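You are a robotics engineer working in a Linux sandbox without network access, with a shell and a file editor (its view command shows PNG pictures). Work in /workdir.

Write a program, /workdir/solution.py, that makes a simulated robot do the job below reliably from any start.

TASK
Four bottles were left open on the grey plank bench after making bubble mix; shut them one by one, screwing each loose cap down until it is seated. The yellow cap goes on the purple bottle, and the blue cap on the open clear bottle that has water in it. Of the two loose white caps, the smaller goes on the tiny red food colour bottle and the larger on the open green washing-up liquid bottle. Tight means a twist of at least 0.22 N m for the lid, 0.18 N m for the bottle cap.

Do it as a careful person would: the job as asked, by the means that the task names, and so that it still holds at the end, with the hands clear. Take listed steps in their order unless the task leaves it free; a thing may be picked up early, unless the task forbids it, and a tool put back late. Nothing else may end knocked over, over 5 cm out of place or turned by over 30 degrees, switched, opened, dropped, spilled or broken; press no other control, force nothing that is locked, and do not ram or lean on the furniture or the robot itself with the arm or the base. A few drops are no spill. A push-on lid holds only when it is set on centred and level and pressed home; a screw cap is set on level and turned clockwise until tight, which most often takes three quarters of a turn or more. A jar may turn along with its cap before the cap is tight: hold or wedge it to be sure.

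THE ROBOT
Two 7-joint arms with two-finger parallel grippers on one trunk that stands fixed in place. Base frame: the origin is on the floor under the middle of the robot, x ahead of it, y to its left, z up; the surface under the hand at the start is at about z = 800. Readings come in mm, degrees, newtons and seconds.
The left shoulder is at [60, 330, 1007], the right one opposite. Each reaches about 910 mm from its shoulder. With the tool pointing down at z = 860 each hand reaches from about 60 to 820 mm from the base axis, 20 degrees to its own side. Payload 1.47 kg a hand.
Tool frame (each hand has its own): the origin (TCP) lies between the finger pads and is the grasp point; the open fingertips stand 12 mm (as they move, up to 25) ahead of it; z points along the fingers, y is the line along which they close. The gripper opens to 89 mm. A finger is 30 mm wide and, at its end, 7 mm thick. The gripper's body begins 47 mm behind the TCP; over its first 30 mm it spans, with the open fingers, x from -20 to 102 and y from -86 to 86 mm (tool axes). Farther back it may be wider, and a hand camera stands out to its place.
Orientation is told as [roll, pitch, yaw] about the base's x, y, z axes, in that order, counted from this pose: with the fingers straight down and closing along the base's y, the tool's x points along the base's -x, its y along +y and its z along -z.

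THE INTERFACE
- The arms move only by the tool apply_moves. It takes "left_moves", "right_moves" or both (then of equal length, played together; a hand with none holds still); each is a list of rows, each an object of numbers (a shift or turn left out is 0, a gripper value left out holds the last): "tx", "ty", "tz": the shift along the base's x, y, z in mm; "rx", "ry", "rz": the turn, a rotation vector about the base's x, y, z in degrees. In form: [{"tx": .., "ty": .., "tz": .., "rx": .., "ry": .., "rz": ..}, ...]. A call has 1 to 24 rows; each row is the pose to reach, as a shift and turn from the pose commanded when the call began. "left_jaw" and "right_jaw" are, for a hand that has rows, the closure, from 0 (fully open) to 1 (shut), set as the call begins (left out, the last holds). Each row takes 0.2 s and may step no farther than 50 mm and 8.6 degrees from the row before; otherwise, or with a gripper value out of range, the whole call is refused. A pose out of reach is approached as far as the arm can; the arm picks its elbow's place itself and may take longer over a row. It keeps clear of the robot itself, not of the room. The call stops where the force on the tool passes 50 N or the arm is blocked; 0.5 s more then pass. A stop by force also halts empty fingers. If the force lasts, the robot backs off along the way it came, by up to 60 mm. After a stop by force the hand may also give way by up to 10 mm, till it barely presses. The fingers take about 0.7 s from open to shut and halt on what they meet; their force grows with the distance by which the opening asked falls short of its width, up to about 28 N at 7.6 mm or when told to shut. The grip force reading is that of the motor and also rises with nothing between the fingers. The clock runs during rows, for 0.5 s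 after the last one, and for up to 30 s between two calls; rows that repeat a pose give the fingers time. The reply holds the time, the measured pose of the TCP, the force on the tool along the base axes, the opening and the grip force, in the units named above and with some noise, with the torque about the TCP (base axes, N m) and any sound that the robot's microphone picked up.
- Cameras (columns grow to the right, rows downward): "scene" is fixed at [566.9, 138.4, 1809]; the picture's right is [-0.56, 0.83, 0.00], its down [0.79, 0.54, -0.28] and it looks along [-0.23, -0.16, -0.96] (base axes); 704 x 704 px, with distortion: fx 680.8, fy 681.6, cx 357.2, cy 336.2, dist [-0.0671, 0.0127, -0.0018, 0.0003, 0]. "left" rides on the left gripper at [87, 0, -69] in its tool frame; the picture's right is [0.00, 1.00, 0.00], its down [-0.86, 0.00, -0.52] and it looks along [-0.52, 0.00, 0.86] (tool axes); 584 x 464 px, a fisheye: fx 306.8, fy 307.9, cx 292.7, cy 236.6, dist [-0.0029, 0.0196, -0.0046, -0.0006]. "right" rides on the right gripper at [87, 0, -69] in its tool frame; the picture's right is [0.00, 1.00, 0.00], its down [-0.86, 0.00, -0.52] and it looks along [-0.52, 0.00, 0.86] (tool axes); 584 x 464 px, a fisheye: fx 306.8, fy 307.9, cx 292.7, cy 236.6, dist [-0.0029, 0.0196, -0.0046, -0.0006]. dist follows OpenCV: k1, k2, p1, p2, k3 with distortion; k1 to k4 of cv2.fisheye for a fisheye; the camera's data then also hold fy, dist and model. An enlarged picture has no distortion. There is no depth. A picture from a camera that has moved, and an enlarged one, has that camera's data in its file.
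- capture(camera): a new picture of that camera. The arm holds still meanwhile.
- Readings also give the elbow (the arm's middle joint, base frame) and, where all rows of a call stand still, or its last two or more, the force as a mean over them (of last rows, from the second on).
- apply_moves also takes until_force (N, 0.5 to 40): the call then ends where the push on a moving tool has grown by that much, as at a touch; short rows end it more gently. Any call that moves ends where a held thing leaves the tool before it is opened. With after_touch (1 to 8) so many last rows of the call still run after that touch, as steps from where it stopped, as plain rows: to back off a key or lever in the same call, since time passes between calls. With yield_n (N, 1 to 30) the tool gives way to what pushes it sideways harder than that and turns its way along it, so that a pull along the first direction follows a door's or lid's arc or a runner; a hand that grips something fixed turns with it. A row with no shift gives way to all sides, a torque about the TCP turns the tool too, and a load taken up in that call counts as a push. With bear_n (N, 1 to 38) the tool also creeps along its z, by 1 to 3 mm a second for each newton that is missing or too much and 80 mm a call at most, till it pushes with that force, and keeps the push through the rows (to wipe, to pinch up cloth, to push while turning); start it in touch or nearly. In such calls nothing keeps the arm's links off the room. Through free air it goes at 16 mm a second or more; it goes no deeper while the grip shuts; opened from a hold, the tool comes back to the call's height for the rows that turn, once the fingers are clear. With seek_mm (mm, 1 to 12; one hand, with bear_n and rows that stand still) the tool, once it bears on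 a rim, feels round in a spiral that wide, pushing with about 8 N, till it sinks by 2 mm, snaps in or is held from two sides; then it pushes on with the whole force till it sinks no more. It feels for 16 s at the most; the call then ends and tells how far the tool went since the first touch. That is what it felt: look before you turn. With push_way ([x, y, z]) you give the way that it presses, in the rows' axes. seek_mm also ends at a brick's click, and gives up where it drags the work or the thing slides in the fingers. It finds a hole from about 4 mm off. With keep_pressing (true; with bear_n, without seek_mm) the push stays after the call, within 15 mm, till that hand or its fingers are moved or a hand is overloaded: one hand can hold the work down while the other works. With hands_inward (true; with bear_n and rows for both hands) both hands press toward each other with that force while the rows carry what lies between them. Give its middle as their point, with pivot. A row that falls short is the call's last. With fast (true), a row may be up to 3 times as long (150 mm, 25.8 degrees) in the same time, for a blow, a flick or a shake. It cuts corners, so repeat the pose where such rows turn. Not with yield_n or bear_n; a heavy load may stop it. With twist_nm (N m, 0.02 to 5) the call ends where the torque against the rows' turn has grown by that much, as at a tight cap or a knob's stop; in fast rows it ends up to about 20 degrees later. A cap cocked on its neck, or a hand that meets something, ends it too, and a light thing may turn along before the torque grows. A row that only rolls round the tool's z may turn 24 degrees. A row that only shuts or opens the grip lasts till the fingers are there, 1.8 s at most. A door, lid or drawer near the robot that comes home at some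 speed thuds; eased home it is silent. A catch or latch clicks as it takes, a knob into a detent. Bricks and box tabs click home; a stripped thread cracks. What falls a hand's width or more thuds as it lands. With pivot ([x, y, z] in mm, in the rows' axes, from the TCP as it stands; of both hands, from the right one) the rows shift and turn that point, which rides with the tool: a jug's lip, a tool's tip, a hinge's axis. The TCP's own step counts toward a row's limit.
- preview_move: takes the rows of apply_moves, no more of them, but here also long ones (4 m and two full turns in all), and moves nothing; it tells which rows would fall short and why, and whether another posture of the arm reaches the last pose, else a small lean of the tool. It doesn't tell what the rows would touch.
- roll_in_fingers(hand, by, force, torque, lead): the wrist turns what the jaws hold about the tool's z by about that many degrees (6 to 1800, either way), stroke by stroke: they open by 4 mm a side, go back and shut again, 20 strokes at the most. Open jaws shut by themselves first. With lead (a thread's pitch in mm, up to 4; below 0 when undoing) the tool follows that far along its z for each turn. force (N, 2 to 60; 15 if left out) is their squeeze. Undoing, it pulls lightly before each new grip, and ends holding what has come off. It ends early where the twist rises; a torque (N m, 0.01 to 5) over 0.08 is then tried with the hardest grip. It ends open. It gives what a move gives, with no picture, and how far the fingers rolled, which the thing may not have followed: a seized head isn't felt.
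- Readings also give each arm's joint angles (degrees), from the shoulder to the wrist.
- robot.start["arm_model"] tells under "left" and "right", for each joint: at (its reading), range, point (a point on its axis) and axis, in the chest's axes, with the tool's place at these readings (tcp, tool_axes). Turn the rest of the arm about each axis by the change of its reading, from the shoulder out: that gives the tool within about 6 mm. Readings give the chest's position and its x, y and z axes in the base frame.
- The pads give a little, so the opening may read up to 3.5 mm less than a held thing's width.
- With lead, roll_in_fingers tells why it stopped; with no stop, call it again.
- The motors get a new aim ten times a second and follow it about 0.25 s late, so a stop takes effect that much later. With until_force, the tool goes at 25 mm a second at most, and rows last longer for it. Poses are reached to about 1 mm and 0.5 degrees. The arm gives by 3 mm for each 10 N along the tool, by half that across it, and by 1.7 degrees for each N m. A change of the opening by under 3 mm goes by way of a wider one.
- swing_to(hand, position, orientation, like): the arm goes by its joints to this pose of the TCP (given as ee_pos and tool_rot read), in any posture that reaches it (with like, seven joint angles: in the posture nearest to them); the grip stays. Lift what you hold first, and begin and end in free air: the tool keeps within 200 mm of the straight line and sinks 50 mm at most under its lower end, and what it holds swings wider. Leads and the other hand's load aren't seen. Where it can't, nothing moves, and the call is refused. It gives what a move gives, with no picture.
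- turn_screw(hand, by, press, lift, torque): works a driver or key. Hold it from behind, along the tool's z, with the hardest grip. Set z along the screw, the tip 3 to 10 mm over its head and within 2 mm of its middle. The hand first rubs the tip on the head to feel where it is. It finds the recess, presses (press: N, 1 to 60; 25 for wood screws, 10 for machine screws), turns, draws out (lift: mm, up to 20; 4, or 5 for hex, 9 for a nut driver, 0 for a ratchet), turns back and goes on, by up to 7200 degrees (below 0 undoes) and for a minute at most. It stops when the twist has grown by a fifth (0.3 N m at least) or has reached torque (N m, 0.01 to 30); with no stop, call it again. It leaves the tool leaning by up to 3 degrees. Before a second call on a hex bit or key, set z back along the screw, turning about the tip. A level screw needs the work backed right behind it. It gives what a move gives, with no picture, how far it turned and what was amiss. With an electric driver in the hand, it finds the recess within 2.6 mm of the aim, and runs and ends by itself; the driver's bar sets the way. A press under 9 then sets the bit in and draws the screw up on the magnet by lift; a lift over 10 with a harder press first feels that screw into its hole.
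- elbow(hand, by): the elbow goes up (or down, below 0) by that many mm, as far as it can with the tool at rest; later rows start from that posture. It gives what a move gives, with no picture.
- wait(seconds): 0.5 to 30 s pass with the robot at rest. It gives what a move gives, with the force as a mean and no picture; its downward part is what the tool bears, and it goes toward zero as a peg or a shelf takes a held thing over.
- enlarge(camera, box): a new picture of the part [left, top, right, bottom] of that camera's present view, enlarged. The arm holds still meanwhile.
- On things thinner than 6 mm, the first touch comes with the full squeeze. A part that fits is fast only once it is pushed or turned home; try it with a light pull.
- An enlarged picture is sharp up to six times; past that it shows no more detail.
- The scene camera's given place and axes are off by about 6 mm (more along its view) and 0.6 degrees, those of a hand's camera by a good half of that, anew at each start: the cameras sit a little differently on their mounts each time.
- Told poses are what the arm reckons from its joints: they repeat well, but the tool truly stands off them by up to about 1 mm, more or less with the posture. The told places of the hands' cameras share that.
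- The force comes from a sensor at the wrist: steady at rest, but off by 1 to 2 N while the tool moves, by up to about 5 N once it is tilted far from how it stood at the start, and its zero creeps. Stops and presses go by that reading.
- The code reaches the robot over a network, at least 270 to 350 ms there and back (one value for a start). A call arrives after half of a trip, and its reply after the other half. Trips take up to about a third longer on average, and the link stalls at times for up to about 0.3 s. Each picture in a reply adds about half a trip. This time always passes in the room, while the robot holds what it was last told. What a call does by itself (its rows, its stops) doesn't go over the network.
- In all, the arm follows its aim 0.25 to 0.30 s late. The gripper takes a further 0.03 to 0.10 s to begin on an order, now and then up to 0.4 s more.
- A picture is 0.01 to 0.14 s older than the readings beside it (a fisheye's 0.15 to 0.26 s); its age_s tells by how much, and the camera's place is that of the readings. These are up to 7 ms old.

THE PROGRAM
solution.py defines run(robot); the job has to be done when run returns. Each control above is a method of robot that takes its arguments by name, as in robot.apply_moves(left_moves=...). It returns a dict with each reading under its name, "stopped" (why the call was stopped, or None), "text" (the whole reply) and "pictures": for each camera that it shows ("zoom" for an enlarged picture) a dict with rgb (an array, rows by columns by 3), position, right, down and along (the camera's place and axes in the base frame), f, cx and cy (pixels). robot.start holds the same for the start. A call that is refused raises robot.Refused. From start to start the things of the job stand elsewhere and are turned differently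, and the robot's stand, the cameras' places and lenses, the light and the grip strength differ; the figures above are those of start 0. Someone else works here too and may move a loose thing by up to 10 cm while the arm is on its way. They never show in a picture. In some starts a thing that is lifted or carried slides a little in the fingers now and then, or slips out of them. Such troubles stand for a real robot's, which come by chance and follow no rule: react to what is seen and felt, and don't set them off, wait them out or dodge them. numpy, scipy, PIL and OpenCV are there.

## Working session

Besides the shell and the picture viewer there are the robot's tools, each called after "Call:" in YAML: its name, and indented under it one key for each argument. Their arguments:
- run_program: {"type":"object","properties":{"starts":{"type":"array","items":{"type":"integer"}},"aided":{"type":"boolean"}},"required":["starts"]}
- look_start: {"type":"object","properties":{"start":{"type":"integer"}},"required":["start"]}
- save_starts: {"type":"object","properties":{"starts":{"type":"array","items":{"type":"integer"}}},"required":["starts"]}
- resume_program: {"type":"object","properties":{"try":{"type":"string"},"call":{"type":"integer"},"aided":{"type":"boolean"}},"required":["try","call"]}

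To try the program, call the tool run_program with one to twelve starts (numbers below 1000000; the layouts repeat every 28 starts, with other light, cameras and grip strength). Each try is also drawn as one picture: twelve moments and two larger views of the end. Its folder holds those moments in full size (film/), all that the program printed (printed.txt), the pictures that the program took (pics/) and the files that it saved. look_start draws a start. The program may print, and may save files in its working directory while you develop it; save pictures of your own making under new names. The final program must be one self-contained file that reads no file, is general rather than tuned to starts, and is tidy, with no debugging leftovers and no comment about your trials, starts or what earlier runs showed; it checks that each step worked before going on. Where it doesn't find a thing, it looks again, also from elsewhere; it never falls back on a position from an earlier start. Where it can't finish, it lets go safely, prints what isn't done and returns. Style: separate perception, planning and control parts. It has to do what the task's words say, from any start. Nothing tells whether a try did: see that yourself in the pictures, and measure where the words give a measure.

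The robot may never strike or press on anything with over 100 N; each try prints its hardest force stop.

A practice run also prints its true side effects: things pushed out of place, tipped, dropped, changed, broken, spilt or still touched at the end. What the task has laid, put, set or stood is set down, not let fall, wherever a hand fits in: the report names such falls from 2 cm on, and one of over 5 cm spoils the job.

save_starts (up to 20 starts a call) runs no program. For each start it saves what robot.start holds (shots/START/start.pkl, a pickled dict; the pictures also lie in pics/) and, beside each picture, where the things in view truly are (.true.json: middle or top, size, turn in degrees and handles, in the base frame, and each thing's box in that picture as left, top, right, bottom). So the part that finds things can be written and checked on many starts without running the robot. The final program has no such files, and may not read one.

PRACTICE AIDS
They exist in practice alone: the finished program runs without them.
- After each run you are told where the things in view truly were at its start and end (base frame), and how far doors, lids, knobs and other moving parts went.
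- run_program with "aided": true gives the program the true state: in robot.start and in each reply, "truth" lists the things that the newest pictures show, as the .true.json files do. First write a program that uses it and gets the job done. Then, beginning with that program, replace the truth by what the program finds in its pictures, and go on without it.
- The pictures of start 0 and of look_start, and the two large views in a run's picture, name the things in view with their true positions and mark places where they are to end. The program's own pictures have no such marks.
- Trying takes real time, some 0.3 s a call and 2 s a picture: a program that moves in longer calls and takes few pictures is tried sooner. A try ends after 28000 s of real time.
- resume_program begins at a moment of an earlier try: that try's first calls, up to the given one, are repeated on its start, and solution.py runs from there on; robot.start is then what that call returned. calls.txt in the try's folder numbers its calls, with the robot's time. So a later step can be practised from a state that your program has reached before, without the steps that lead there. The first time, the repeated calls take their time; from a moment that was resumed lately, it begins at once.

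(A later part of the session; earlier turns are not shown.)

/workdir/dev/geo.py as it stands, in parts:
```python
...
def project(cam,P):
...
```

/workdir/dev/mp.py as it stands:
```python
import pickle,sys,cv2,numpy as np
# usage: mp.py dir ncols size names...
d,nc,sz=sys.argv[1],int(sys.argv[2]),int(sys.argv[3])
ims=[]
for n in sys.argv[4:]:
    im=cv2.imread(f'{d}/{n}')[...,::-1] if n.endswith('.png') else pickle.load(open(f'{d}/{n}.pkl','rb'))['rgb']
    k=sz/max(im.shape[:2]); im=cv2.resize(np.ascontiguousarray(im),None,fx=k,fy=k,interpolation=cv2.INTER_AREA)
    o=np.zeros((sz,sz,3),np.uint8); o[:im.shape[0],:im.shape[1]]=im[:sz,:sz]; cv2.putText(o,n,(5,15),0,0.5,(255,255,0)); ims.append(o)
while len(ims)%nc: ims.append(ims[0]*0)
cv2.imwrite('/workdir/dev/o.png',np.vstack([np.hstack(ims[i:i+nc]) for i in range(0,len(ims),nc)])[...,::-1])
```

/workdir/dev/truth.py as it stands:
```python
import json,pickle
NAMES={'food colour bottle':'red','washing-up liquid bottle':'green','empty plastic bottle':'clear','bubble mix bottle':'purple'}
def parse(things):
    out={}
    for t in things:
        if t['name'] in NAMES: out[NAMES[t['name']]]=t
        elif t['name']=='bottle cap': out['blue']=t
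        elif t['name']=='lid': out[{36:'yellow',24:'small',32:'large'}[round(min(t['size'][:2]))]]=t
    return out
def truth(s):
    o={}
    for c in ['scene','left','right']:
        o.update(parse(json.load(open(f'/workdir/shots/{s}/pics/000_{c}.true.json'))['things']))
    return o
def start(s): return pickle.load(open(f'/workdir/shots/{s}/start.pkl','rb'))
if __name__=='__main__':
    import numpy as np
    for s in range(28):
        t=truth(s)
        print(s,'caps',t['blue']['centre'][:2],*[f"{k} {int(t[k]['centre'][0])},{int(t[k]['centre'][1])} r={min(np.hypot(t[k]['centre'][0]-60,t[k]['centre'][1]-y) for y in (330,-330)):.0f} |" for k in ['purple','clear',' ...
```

```bash
cd /workdir && python dev/truth.py; cat dev/t5.py; ls runs/008_start2 runs/007_start2 runs/005_start2; python - <<'E'
import sys; sys.path.insert(0,'dev')
from truth import *
s=start(0); print(s.keys()); 
for k,v in s['pictures'].items(): print(k,{a:(b if a!='rgb' else b.shape) for a,b in v.items()})
E
```

```text
0 caps [390.0, -230.0] purple 488,-300 r=429 | clear 497,-138 r=477 | green 489,98 r=488 | red 627,134 r=600 |
1 caps [440.0, -230.0] purple 588,-241 r=535 | clear 672,-27 r=683 | green 577,-11 r=607 | red 487,115 r=478 |
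2 caps [390.0, -230.0] purple 492,-239 r=441 | clear 498,-18 r=538 | green 652,35 r=661 | red 574,210 r=528 |
3 caps [490.0, -180.0] purple 594,-275 r=537 | clear 604,-40 r=616 | green 771,92 r=750 | red 782,219 r=730 |
4 caps [440.0, -280.0] purple 630,-244 r=576 | clear 653,-75 r=646 | green 516,-54 r=533 | red 659,131 r=631 |
5 caps [490.0, -230.0] purple 591,-308 r=531 | clear 577,-131 r=554 | green 716,48 r=714 | red 721,170 r=680 |
6 caps [440.0, -230.0] purple 672,-266 r=615 | clear 634,-68 r=631 | green 727,-9 r=740 | red 740,220 r=689 |
7 caps [440.0, -280.0] purple 576,-269 r=520 | clear 638,-80 r=630 | green 700,34 r=705 | red 570,84 r=566 |
8 caps [440.0, -230.0] purple 635,-243 r=582 | clear 640,-96 r=625 | green 638,53 r=641 | red 660,146 r=628 |
9 caps [390.0, -230.0] purple 576,-246 r=523 | clear 615,-46 r=623 | green 444,104 r=446 | red 572,295 r=513 |
10 caps [390.0, -230.0] purple 599,-224 r=549 | clear 658,-70 r=652 | green 612,119 r=591 | red 614,266 r=558 |
11 caps [440.0, -230.0] purple 662,-268 r=605 | clear 648,-49 r=652 | green 500,-15 r=541 | red 662,120 r=638 |
12 caps [440.0, -180.0] purple 662,-160 r=626 | clear 641,12 r=662 | green 525,186 r=487 | red 541,264 r=486 |
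13 caps [440.0, -230.0] purple 536,-265 r=480 | clear 605,-60 r=608 | green 501,93 r=501 | red 562,194 r=520 |
14 caps [390.0, -180.0] purple 532,-186 r=493 | clear 609,-60 r=612 | green 702,107 r=680 | red 591,122 r=570 |
15 caps [440.0, -280.0] purple 567,-339 r=507 | clear 625,-176 r=586 | green 679,-75 r=669 | red 630,123 r=606 |
16 caps [490.0, -280.0] purple 705,-266 r=648 | clear 721,-96 r=701 | green 655,99 r=638 | red 549,186 r=510 |
17 caps [440.0, -230.0] purple 515,-235 r=465 | clear 575,-115 r=558 | green 629,-6 r=655 | red 628,236 r=576 |
18 caps [390.0, -230.0] purple 597,-224 r=547 | clear 507,-116 r=496 | green 615,-50 r=622 | red 521,87 r=521 |
19 caps [390.0, -180.0] purple 536,-163 r=504 | clear 646,-3 r=671 | green 489,154 r=464 | red 416,315 r=356 |
20 caps [390.0, -280.0] purple 574,-230 r=524 | clear 509,-110 r=500 | green 630,-48 r=636 | red 441,113 r=438 |
21 caps [490.0, -180.0] purple 638,-231 r=586 | clear 684,-33 r=691 | green 797,87 r=776 | red 609,188 r=567 |
22 caps [440.0, -180.0] purple 576,-171 r=540 | clear 580,-85 r=575 | green 619,102 r=604 | red 535,149 r=508 |
23 caps [440.0, -230.0] purple 628,-247 r=574 | clear 670,-97 r=653 | green 615,-21 r=635 | red 676,178 r=634 |
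24 caps [490.0, -280.0] purple 721,-299 r=662 | clear 806,-79 r=787 | green 792,25 r=793 | red 731,217 r=680 |
25 caps [390.0, -180.0] purple 601,-166 r=565 | clear 467,-25 r=509 | green 584,176 r=546 | red 595,272 r=538 |
26 caps [440.0, -230.0] purple 596,-225 r=546 | clear 537,-107 r=527 | green 698,-10 r=714 | red 640,165 r=603 |
27 caps [390.0, -180.0] purple 584,-299 r=525 | clear 571,-95 r=562 | green 694,78 r=682 | red 476,234 r=427 |
import pickle,sys; sys.path.insert(0,'dev')
from geo import *; from truth import *
def crop(s,k,half=30,z=3):
    t=parse(json.load(open(f'shots/{s}/pics/000_scene.true.json'))['things'])
    im=np.pad(start(s)['pictures']['scene']['rgb'],((60,60),(60,60),(0,0)))
    if k not in t: return np.zeros((2*half*z,2*half*z,3),np.uint8)
    b=t[k]['box']; u,v=(b[0]+b[2])//2+60,(b[1]+b[3])//2+60
    return cv2.putText(cv2.resize(im[v-half:v+half,u-half:u+half],None,fx=z,fy=z,interpolation=cv2.INTER_CUBIC),str(s),(2,12),0,0.4,(255,255,0))
rows=[np.hstack([crop(s,'clear') for s in range(r,r+10)]) for r in range(0,40,10)]
rows+=[np.hstack([crop(s,k,15,3) for s in range(r,r+20)]) for k in ['red','small'] for r in (0,20)]
cv2.imwrite('dev/o.png',np.vstack(rows)[...,::-1])
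runs/005_start2:
calls.txt
cap.pkl
film
film.png
held.pkl
neck.pkl
neckz.pkl
on.pkl
over.pkl
pics
printed.txt
r0.pkl
r1.pkl
r2.pkl
r3.pkl
r4.pkl
r5.pkl
r6.pkl
r7.pkl
solution.py

runs/007_start2:
calls.txt
film
film.png
flat0.pkl
flat33.pkl
flat66.pkl
h_clear.pkl
h_green.pkl
h_red.pkl
pics
printed.txt
s_clear.pkl
s_green.pkl
s_purple.pkl
s_red.pkl
side.pkl
solution.py
up.pkl
z_clear.pkl
z_green.pkl
z_red.pkl

runs/008_start2:
calls.txt
clear_held.pkl
clear_hover.pkl
clear_k0.pkl
clear_k1.pkl
clear_k2.pkl
clear_k3.pkl
clear_k4.pkl
clear_off.pkl
clear_on.pkl
clear_sc.pkl
film
film.png
pics
printed.txt
red_held.pkl
red_hover.pkl
red_k0.pkl
red_k1.pkl
red_k2.pkl
red_k3.pkl
red_off.pkl
red_on.pkl
red_sc.pkl
solution.py
dict_keys(['stopped', 'text', 't', 'left_ee_pos', 'left_tool_rot', 'left_wrist_force', 'left_ft_torque', 'left_width', 'left_finger_force', 'left_joint angles', 'left_elbow', 'right_ee_pos', 'right_tool_rot', 'right_wrist_force', 'right_ft_torque', 'right_width', 'right_finger_force', 'right_joint angles', 'right_elbow', 'chest position', 'chest axes', 'pictures', 'arm_model'])
scene {'position': array([ 566.9,  138.4, 1809. ]), 'right': array([-0.5626,  0.8267,  0.    ]), 'down': array([ 0.7933,  0.5399, -0.2813]), 'along': array([-0.2326, -0.1583, -0.9596]), 'f': 680.8, 'cx': 357.2, 'cy': 336.2, 'fy': 681.6, 'dist': array([-0.0671,  0.0127, -0.0018,  0.0003,  0.    ]), 'model': 'radial', 'age_s': 0.075, 'rgb': (704, 704, 3)}
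right {'position': array([ 248.4, -201.4, 1293. ]), 'right': array([ 1.1e-03,  1.0e+00, -4.0e-04]), 'down': array([ 8.564e-01, -8.000e-04,  5.163e-01]), 'along': array([ 0.5163, -0.001 , -0.8564]), 'f': 306.8, 'cx': 292.7, 'cy': 236.6, 'fy': 307.9, 'dist': array([-0.0029,  0.0196, -0.0046, -0.0006]), 'model': 'fisheye', 'age_s': 0.158, 'rgb': (464, 584, 3)}
left {'position': array([ 281.8,  131.8, 1289.6]), 'right': array([ 0.   ,  1.   , -0.002]), 'down': array([0.8563, 0.001 , 0.5166]), 'along': array([ 0.5166, -0.0018, -0.8563]), 'f': 306.8, 'cx': 292.7, 'cy': 236.6, 'fy': 307.9, 'dist': array([-0.0029,  0.0196, -0.0046, -0.0006]), 'model': 'fisheye', 'age_s': 0.188, 'rgb': (464, 584, 3)}
```

```bash
cd /workdir && python dev/mp.py shots 3 600 0/pics/000_scene.png 1/pics/000_scene.png 12/pics/000_scene.png 23/pics/000_scene.png 33/pics/000_scene.png 45/pics/000_scene.png
```

```text
(no output)
```

View /workdir/dev/o.png

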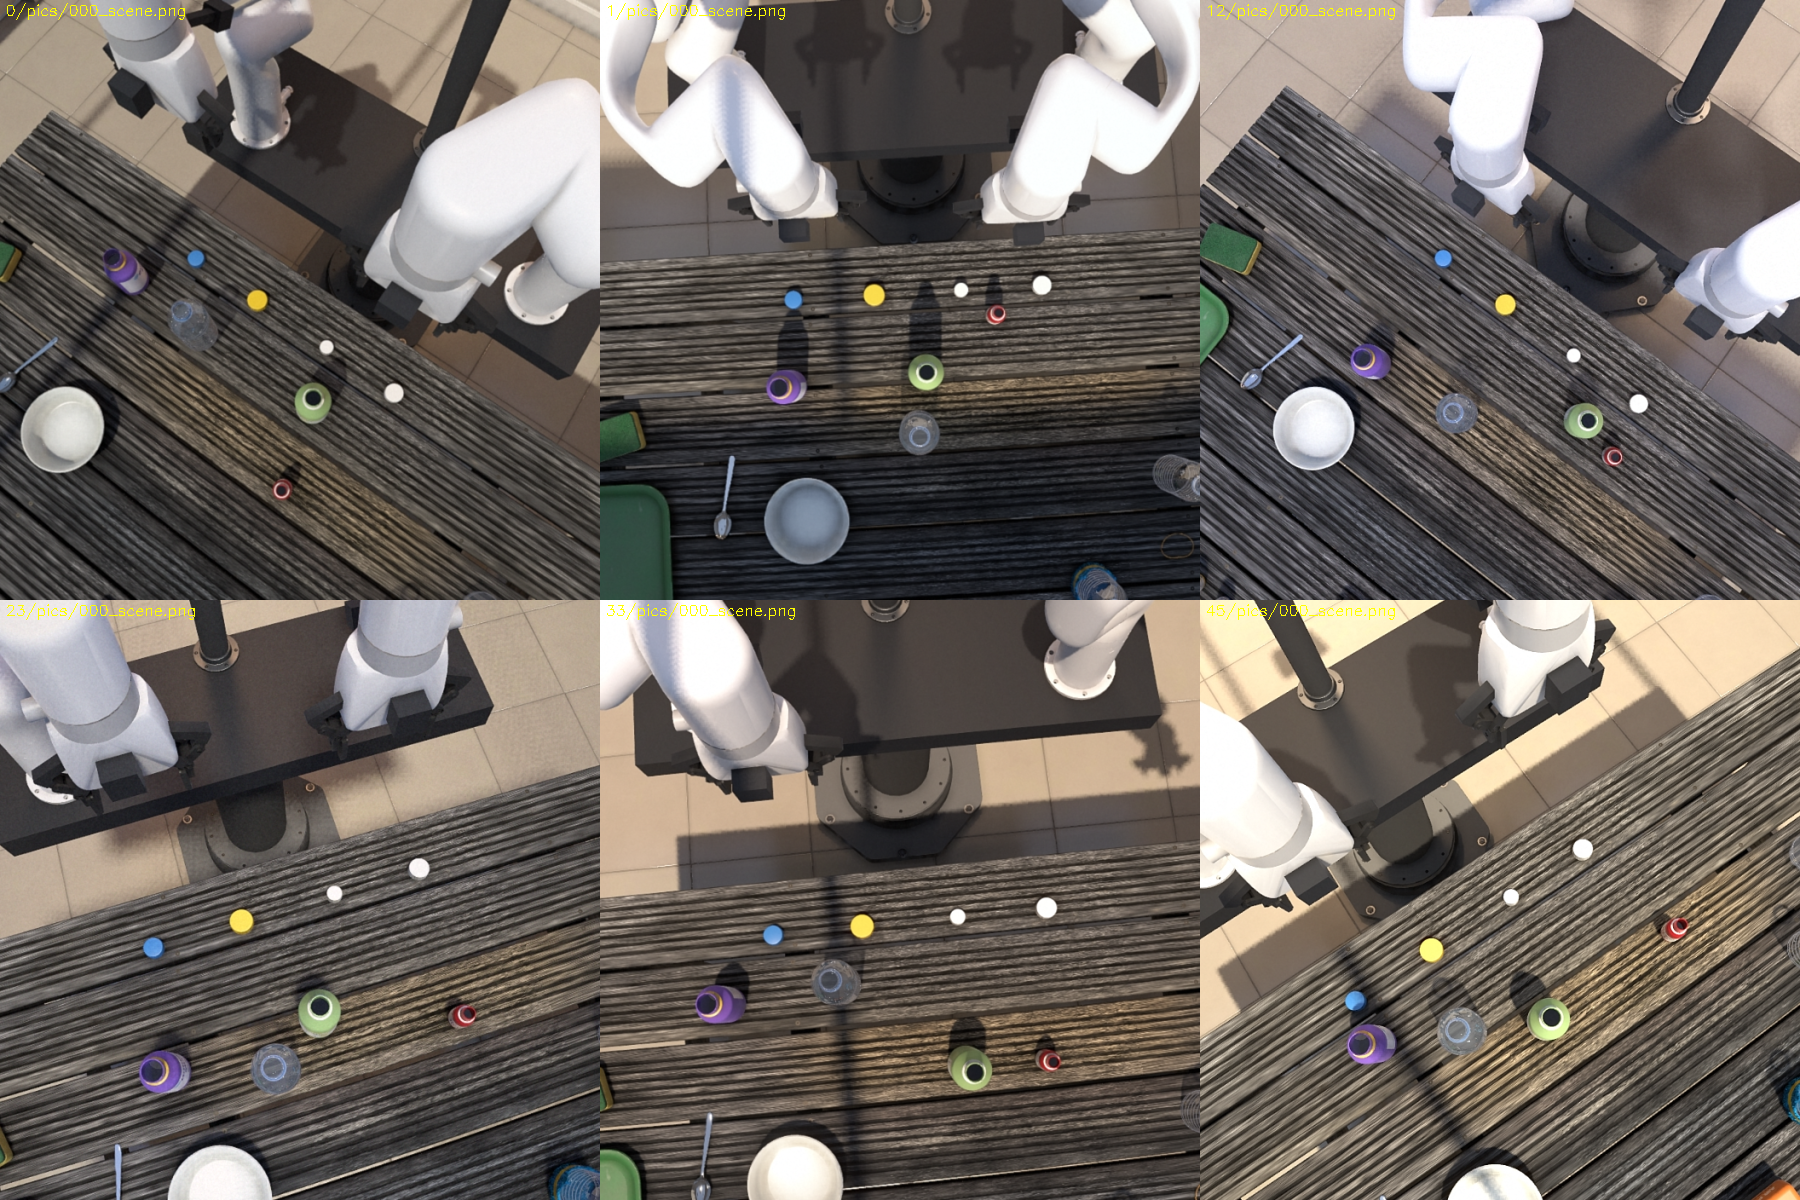

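```bash
cd /workdir && python dev/mp.py runs 4 480 007_start2/s_purple 007_start2/s_clear 007_start2/s_red 007_start2/s_green 007_start2/z_clear 007_start2/z_red 007_start2/z_green 005_start2/neckz 008_start2/red_hover 008_start2/clear_hover 008_start2/red_off 008_start2/clear_off 008_start2/red_on 008_start2/clear_on 008_start2/red_k3 005_start2/over
```

```text
(no output)
```

View /workdir/dev/o.png

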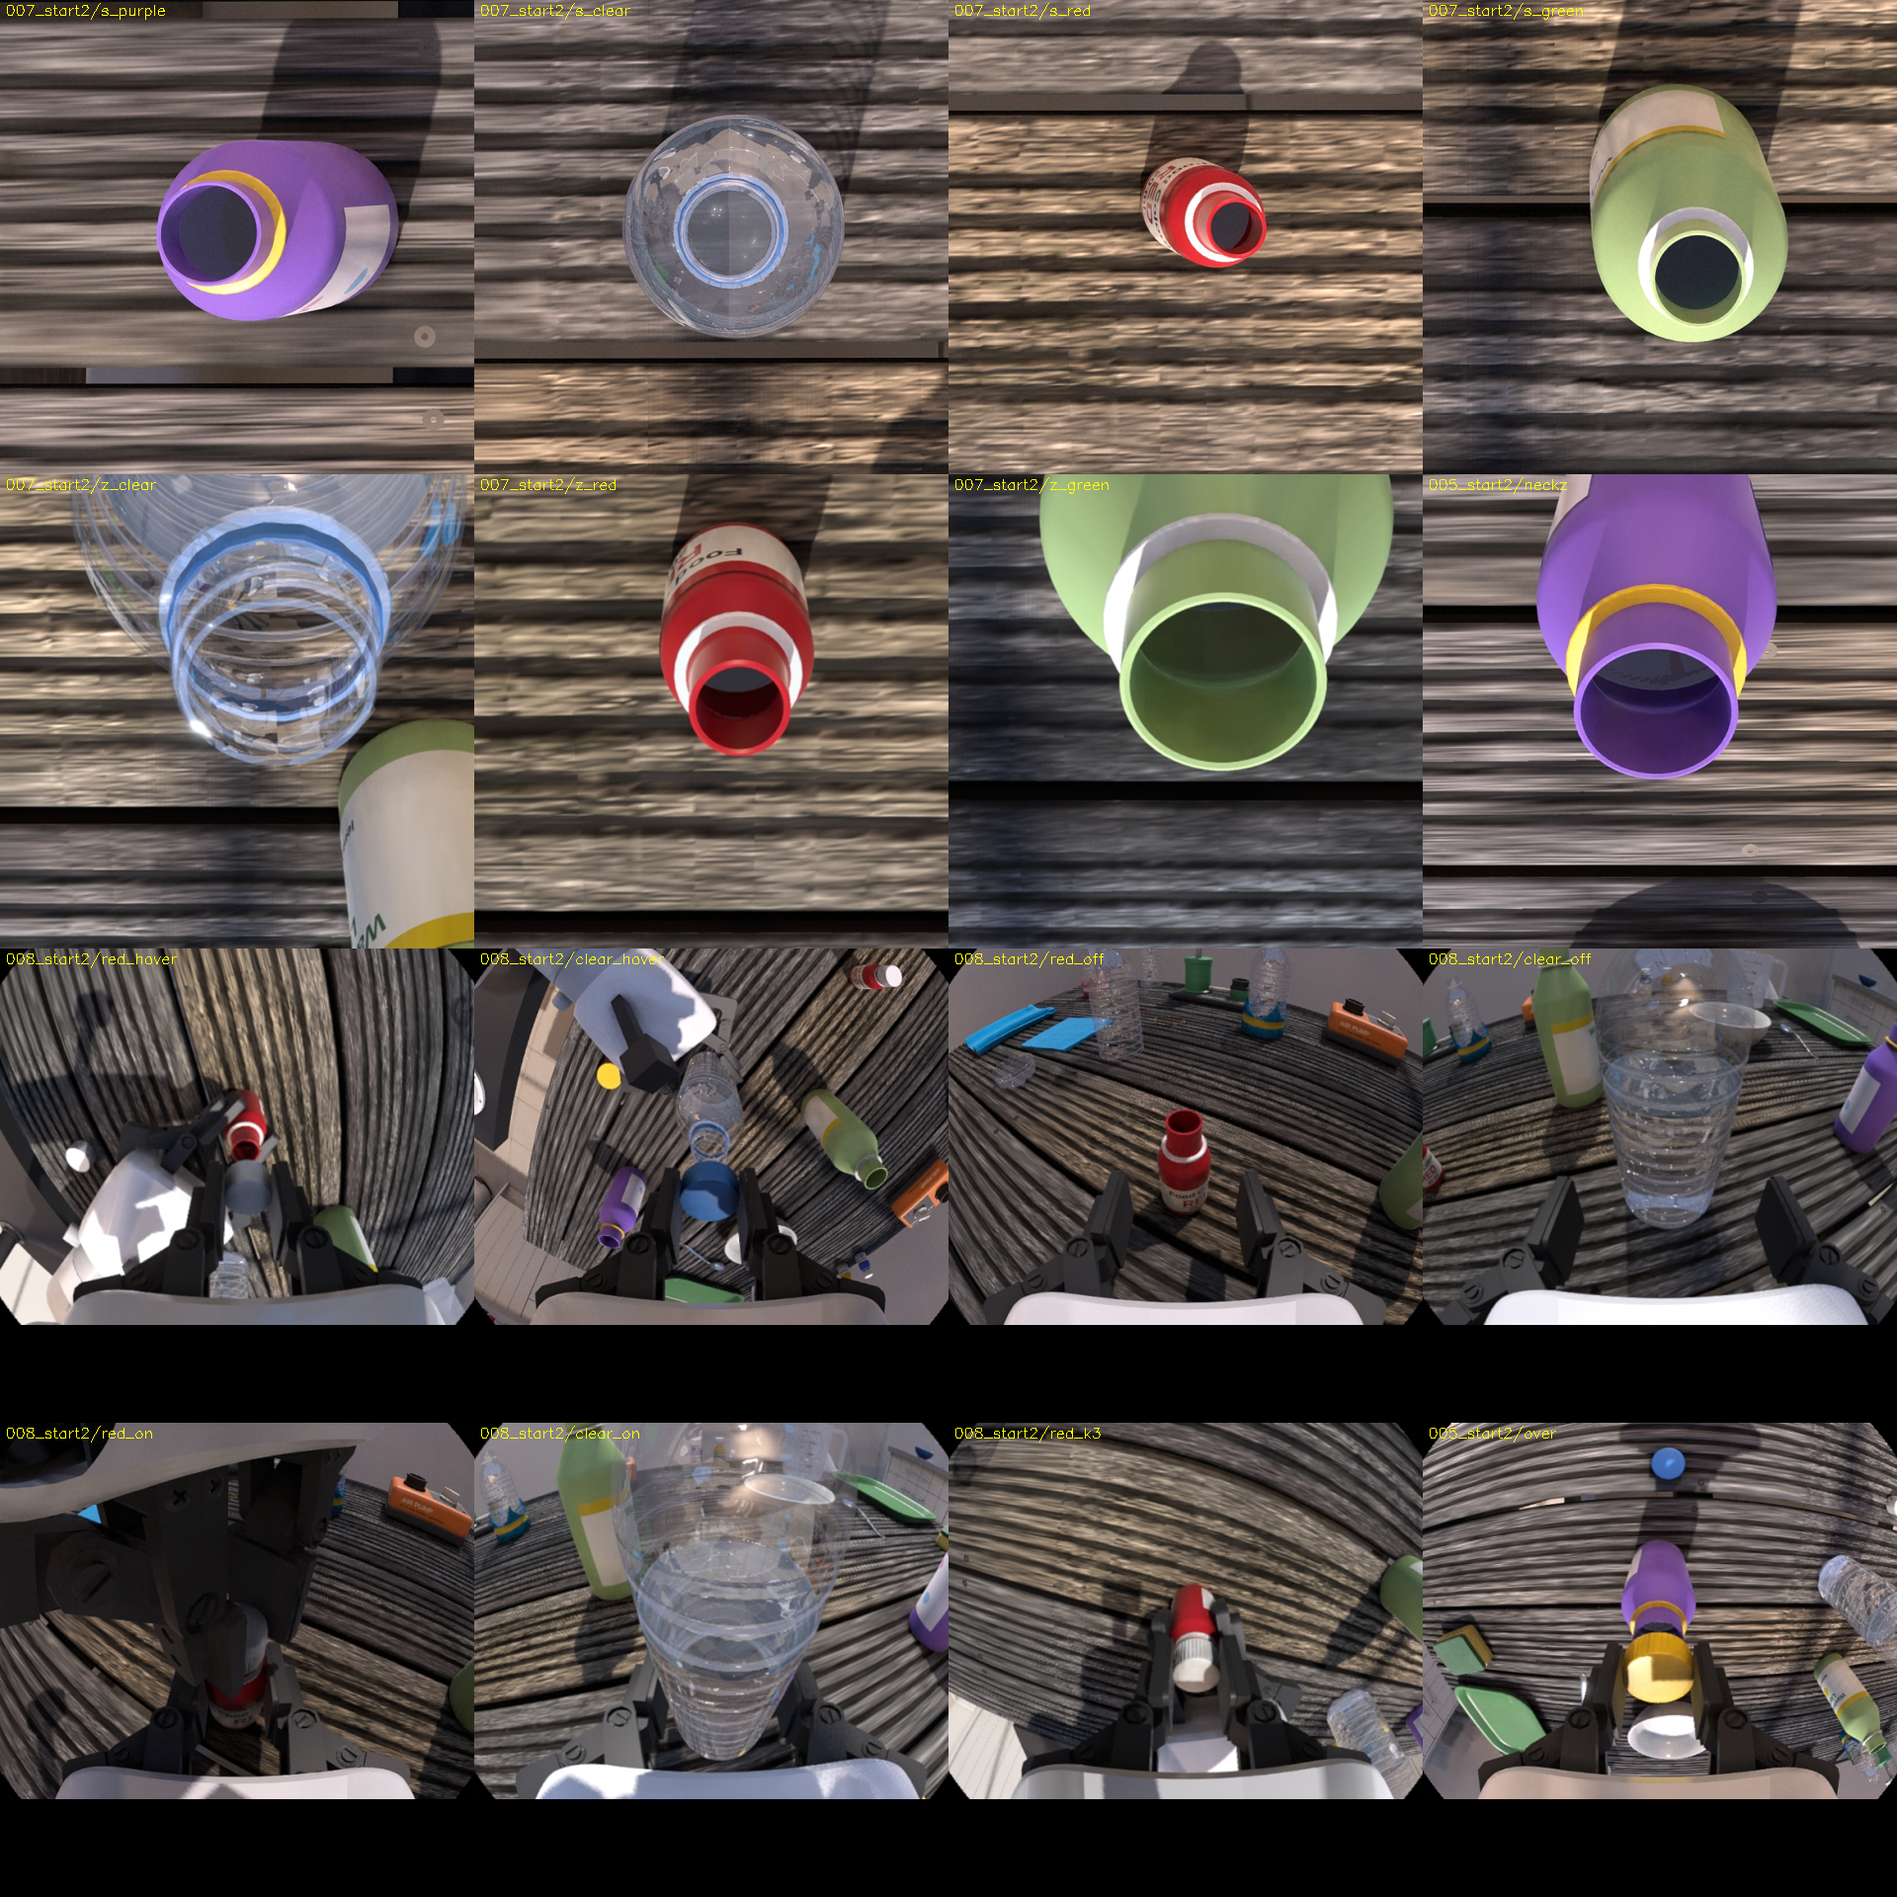

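```bash
cd /workdir && cat > dev/t6.py <<'E'
import pickle,sys; sys.path.insert(0,'dev')
from geo import *; from truth import *
T=truth(2)
H={'purple':933,'clear':984,'red':873,'green':963}; R={'purple':(13.3,14.5),'clear':(10.9,12.3),'red':(7.6,8.8),'green':(11.6,12.8)}
def view(cam,c,half,z,s):
    a=np.arange(-half,half+1e-6,1/s); X,Y=np.meshgrid(a+c[0],a+c[1],indexing='ij')
    uv=project(cam,np.dstack([X,Y,np.full_like(X,z)])).astype(np.float32)
    return cv2.remap(cam['rgb'],uv[...,0],uv[...,1],cv2.INTER_LINEAR,borderMode=cv2.BORDER_REPLICATE).astype(np.float32)
def q(im):
    im=cv2.GaussianBlur(np.log(im+20),(0,0),1.0); gx,gy=np.gradient(im,axis=(0,1))
    return ((gx*gx-gy*gy).sum(2)+2j*(gx*gy).sum(2))/((gx*gx+gy*gy).sum(2)+0.03**2)
def ring(Q,r,s):
    n=int(r*s+4); a=np.arange(-n,n+1); X,Y=np.meshgrid(a,a,indexing='ij'); d=np.hypot(X,Y)+1e-9
    w=np.exp(-0.5*((d-r*s)/0.8)**2); w/=w.sum(); k=w*((X+1j*Y)/d)**2
    return cv2.filter2D(Q.real,-1,k.real)+cv2.filter2D(Q.imag,-1,k.imag)
rows=[]
for k,names in {'purple':['007_start2/s_purple','005_start2/neckz'],'clear':['007_start2/s_clear','007_start2/z_clear'],'red':['007_start2/s_red','007_start2/z_red'],'green':['007_start2/s_green','007_start2/z_green']}.items():
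  ims=[]
  for n in names:
    cam=pickle.load(open(f'runs/{n}.pkl','rb')); s=5; c=np.array(T[k]['centre'][:2])
    Q=q(view(cam,c,45,H[k],s)); S=sum(ring(Q,r,s) for r in R[k])/2; i=np.unravel_index(S.argmax(),S.shape); c2=c+np.array(i)/s-45
    print(n,cam['rgb'].shape,cam['f'],S.max().round(2),(c2-c).round(1),cam['position'])
    zs=np.arange(5,-75,-0.5); rs=np.arange(5,36,0.1); M=np.zeros((len(zs),len(rs))); th=np.linspace(0,2*np.pi,180,endpoint=False)
    for a,dz in enumerate(zs):
        Q=q(view(cam,c2,40,H[k]+dz,s)); X=((40+rs[:,None]*np.cos(th))*s).astype(np.float32); Y=((40+rs[:,None]*np.sin(th))*s).astype(np.float32)
        M[a]=(cv2.remap(Q.real,Y,X,1)*np.cos(2*th)+cv2.remap(Q.imag,Y,X,1)*np.sin(2*th)).mean(1)
    im=cv2.applyColorMap(cv2.resize(np.clip(M*300,0,255).astype(np.uint8),None,fx=1.5,fy=3),cv2.COLORMAP_INFERNO)
    for r in range(5,36,5): cv2.putText(im,str(r),(int((r-5)*15),10),0,0.4,(255,255,255)); im[::6,min(int((r-5)*15),464)]=255
    for z in range(0,-75,-10): cv2.putText(im,str(z),(0,int((5-z)*6)),0,0.4,(255,255,255)); im[int((5-z)*6),::6]=255
    ims.append(im)
  rows.append(np.vstack(ims))
cv2.imwrite('dev/o.png',np.hstack(rows))
E
python dev/t6.py
```

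```text
007_start2/s_purple (704, 704, 3) 4515.0 0.83 [-3.6  7.4] [ 466.9   -4.6 1800.1]
005_start2/neckz (584, 584, 3) 1060.1 0.94 [-0.8 -2. ] [ 406.  -239.7 1059.1]
007_start2/s_clear (704, 704, 3) 4582.2 0.7 [-5.   5.2] [ 466.9   -4.6 1800.1]
007_start2/z_clear (584, 584, 3) 1584.4 0.66 [-12.4   4.2] [ 411.3  -18.4 1114.8]
007_start2/s_red (704, 704, 3) 4511.7 0.91 [-6.6  6.6] [ 466.9   -4.6 1800.1]
007_start2/z_red (584, 584, 3) 1550.6 0.92 [-2.8  4.8] [ 487.9  209.7 1079.3]
007_start2/s_green (704, 704, 3) 4508.3 0.86 [-6.2  6.4] [ 466.9   -4.6 1800.1]
007_start2/z_green (584, 584, 3) 1590.2 0.95 [-3.8  4.4] [ 566.3   34.8 1100.1]
```

View /workdir/dev/o.png

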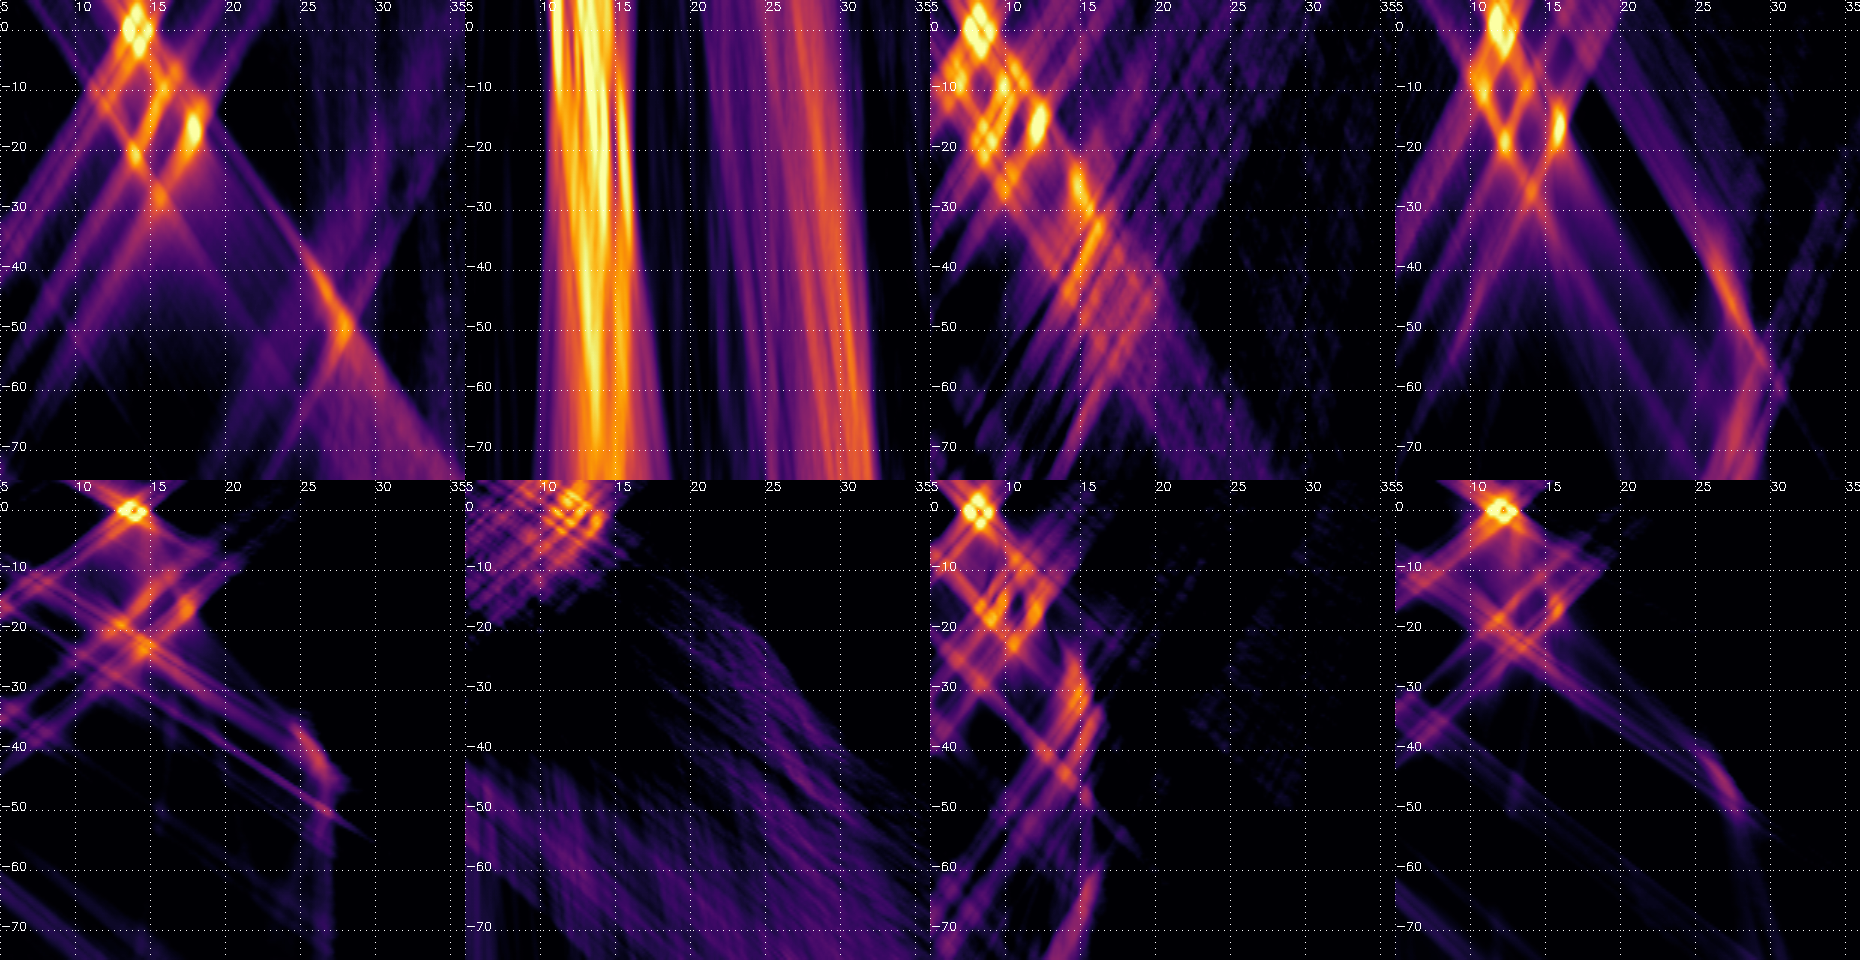

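```bash
cd /workdir && cat > dev/t7.py <<'E'
exec(open('dev/t6.py').read().split("rows=[]")[0])
k='clear'; cam=pickle.load(open('runs/007_start2/z_clear.pkl','rb')); s=8; c=np.array(T[k]['centre'][:2])+[-3.6,4.3]
Q=q(view(cam,c,25,H[k],s)); S=sum(ring(Q,r,s) for r in R[k])/2; S=S[(25-3)*s:(25+3)*s+1,(25-3)*s:(25+3)*s+1]; i=np.unravel_index(S.argmax(),S.shape); c2=c+np.array(i)/s-3; print(S.max(),c2-T[k]['centre'][:2])
zs=np.arange(4,-26,-0.25); rs=np.arange(8,18,0.05); M=np.zeros((len(zs),len(rs))); th=np.linspace(0,2*np.pi,180,endpoint=False)
for a,dz in enumerate(zs):
    Q=q(view(cam,c2,20,H[k]+dz,s)); X=((20+rs[:,None]*np.cos(th))*s).astype(np.float32); Y=((20+rs[:,None]*np.sin(th))*s).astype(np.float32)
    M[a]=(cv2.remap(Q.real,Y,X,1)*np.cos(2*th)+cv2.remap(Q.imag,Y,X,1)*np.sin(2*th)).mean(1)
im=cv2.applyColorMap(cv2.resize(np.clip(M*350,0,255).astype(np.uint8),(600,900)),cv2.COLORMAP_INFERNO)
for r in range(8,18): cv2.putText(im,str(r),(int((r-8)*60),10),0,0.4,(255,255,255)); im[::6,int((r-8)*60)]=255
for z in range(0,-26,-2): cv2.putText(im,str(z),(0,int((4-z)*30)),0,0.4,(255,255,255)); im[int((4-z)*30),::6]=255
pic=cv2.resize(cam['rgb'][...,::-1],(900,900),interpolation=cv2.INTER_CUBIC)
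cv2.imwrite('dev/o.png',np.hstack([im,pic]))
E
python dev/t7.py
```

```text
0.53676933 [-3.725  4.55 ]
```

View /workdir/dev/o.png

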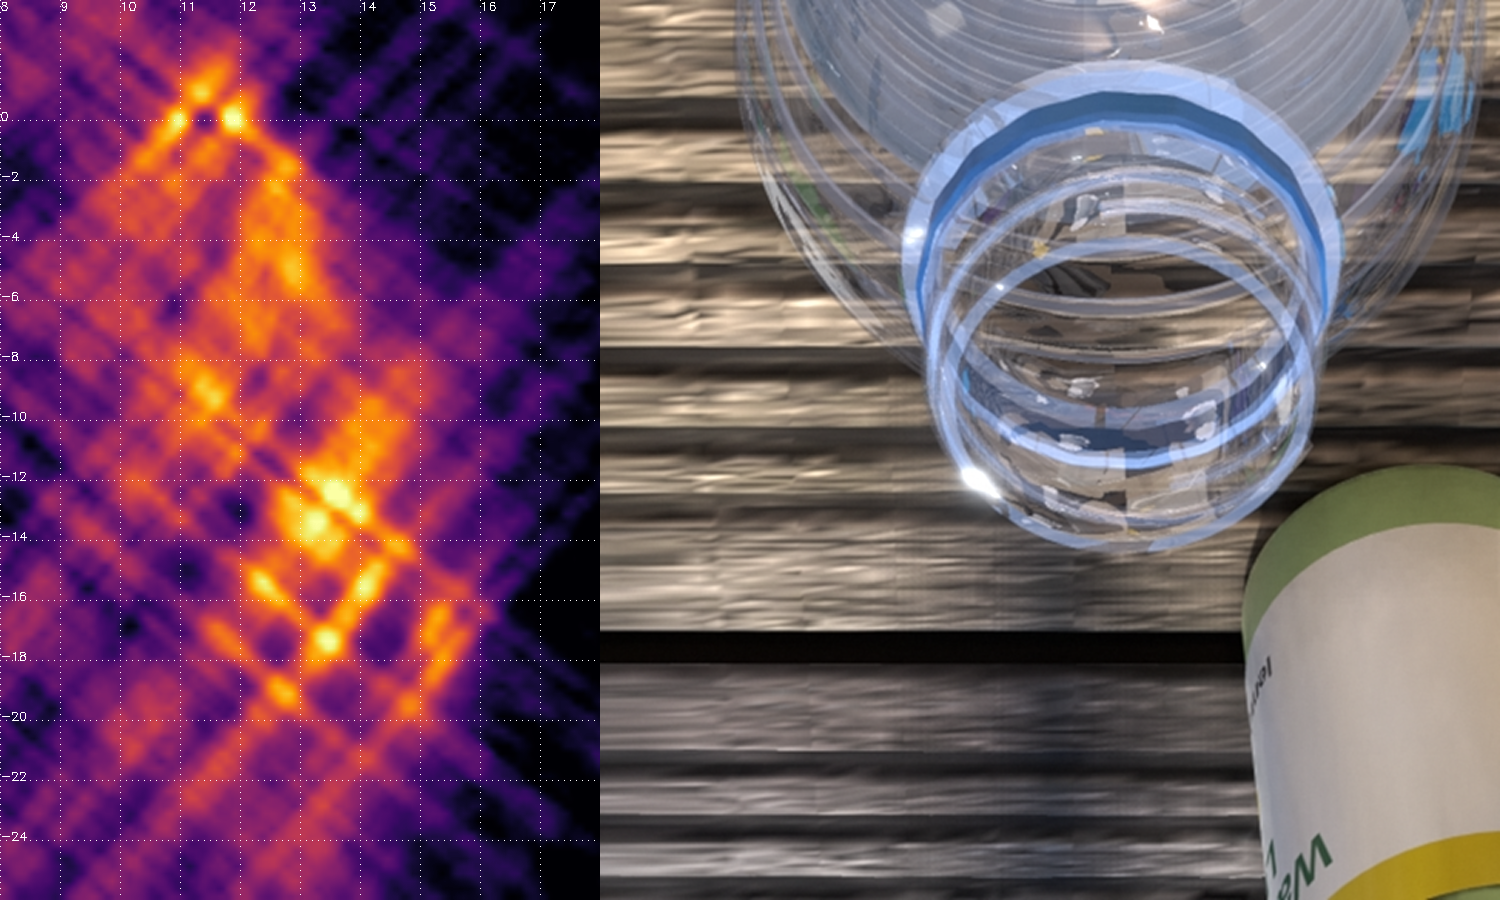

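```bash
cd /workdir && cat > dev/t8.py <<'E'
exec(open('dev/t6.py').read().split("rows=[]")[0])
import matplotlib
E
cat > dev/t8.py <<'E'
exec(open('dev/t6.py').read().split("rows=[]")[0])
C={'purple':[(933,14.5),(916.5,17.7),(885,27)],'clear':[(984,11.5),(970,13.6),(967,15.3),(930,30)],'red':[(873,8.8),(857.5,12),(843,15)],'green':[(963,12.8),(946.5,15.8),(916,27.5)],'yellow':[(816,18)],'blue':[(814,15)],'small':[(816,12)],'large':[(816,16)]}
P={'purple':(895,20,24),'clear':(970,12,15),'red':(848,12.5,14),'green':(925,20,24),'yellow':(816,0,14),'blue':(814,0,11),'small':(816,0,9),'large':(816,0,12)}
out={k:[] for k in C}; bench=[]
for st in range(60):
    T=truth(st); S0=start(st)
    for cn in ['scene']:
        cam=S0['pictures'][cn]; bx=np.array(T['blue']['centre'][:2])
        bv=view(cam,bx+[120,250],150,800,1); bm=np.median(bv.reshape(-1,3),0); bench.append(bm)
        for k in C:
            if k not in T: continue
            c=np.array(T[k]['centre'][:2]); s=1.5
            S=sum(ring(q(view(cam,c,56,z,s)),r,s) for z,r in C[k])/len(C[k]); S=S[48:-48,48:-48]; i=np.unravel_index(S.argmax(),S.shape); c2=c+np.array(i)/s-24
            z,a,b=P[k]; v=view(cam,c2,30,z,1); d=np.hypot(*np.mgrid[-30:31,-30:31]); col=np.median(v[(d>=a)&(d<=b)],0)
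            h=cv2.cvtColor((col/255)[None,None].astype(np.float32),cv2.COLOR_RGB2HSV)[0,0]
            w=col/bm; h2=cv2.cvtColor(w[None,None].astype(np.float32),cv2.COLOR_RGB2HSV)[0,0]
            out[k].append([st,S.max(),np.linalg.norm(c2-c),(h[0]+30)%360-30,h[1],h[2],(h2[0]+30)%360-30,h2[1],h2[2]])
np.set_printoptions(precision=2,suppress=True,linewidth=200)
print('bench',np.percentile(bench,[0,50,100],axis=0), np.percentile(np.array(bench)[:,2]/np.array(bench)[:,0],[0,10,50,90,100]))
for k,v in out.items(): print(k,len(v)); print(np.percentile(np.array(v)[:,1:],[0,4,50,96,100],axis=0))
E
python dev/t8.py
```

```text
bench [[ 66.   58.   50. ]
 [ 85.   78.5  71. ]
 [123.  113.   96. ]] [0.71 0.77 0.83 0.92 0.96]
purple 60
[[  0.57   2.75 258.04   0.43   0.39 251.98   0.49   1.48]
 [  0.64   3.7  259.23   0.43   0.41 253.04   0.49   1.61]
 [  0.8    9.64 266.25   0.48   0.58 255.53   0.54   2.09]
 [  0.85  20.61 275.38   0.52   0.7  258.83   0.57   2.31]
 [  0.86  24.01 278.18   0.53   0.72 260.66   0.57   2.61]]
clear 60
[[  0.42   0.67 214.12   0.12   0.45 216.57   0.33   1.6 ]
 [  0.44   2.72 215.54   0.14   0.48 217.52   0.33   1.74]
 [  0.6    9.2  221.31   0.23   0.57 219.76   0.36   2.12]
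 [  0.68  18.46 227.66   0.31   0.74 222.25   0.39   2.6 ]
 [  0.69  24.01 232.5    0.32   0.86 223.69   0.41   2.68]]
red 60
[[  0.35   2.    -7.96   0.42   0.35 -13.43   0.28   1.14]
 [  0.55   3.53  -6.61   0.47   0.4   -9.71   0.4    1.27]
 [  0.81  10.23  -1.05   0.64   0.51  -5.55   0.6    1.53]
 [  0.89  17.89   4.24   0.74   0.63  -3.5    0.72   1.9 ]
 [  0.9   24.15  17.88   0.76   0.78  11.31   0.74   2.33]]
green 60
[[  0.65   1.89  71.43   0.25   0.44  95.04   0.21   1.71]
 [  0.71   2.74  75.     0.27   0.49 100.52   0.24   1.81]
 [  0.8   10.    83.47   0.33   0.62 106.12   0.26   2.01]
 [  0.87  18.88 100.21   0.37   0.7  117.21   0.28   2.22]
 [  0.88  24.   108.65   0.4    0.82 126.     0.3    2.62]]
yellow 60
[[ 0.69  3.33 43.18  0.4   0.58 49.49  0.36  1.97]
 [ 0.93  4.11 45.04  0.49  0.75 50.05  0.39  2.52]
 [ 0.95  9.58 48.48  0.7   0.96 54.18  0.65  2.86]
 [ 0.97 19.95 57.41  0.78  1.   72.45  0.73  3.18]
 [ 0.97 24.   60.    0.78  1.   76.49  0.73  3.57]]
blue 60
[[  0.55   3.33 207.04   0.51   0.62 209.08   0.62   2.36]
 [  0.92   4.24 209.05   0.54   0.69 212.31   0.63   2.72]
 [  0.94  10.18 211.42   0.6    0.85 214.34   0.67   2.99]
 [  0.96  20.65 213.52   0.66   0.94 215.47   0.7    3.31]
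 [  0.97  24.01 214.35   0.69   1.   216.04   0.71   3.69]]
small 57
[[  0.5    2.4    0.     0.     0.61 196.03   0.06   1.96]
 [  0.94   4.23   0.     0.     0.71 202.33   0.07   2.66]
 [  0.97  10.54  45.     0.03   0.97 215.5    0.16   3.42]
 [  0.98  18.1  311.52   0.09   1.   225.31   0.22   3.75]
 [  0.98  24.04 322.5    0.13   1.   242.12   0.23   4.19]]
large 52
[[  0.32   1.33   0.     0.     0.28 196.03   0.06   0.99]
 [  0.93   3.38   0.     0.     0.85 204.9    0.08   2.89]
 [  0.97   9.25  34.87   0.02   0.98 215.29   0.15   3.41]
 [  0.99  17.59 250.62   0.09   1.   224.41   0.22   3.78]
 [  0.99  26.26 312.     0.14   1.   225.37   0.23   4.2 ]]
```

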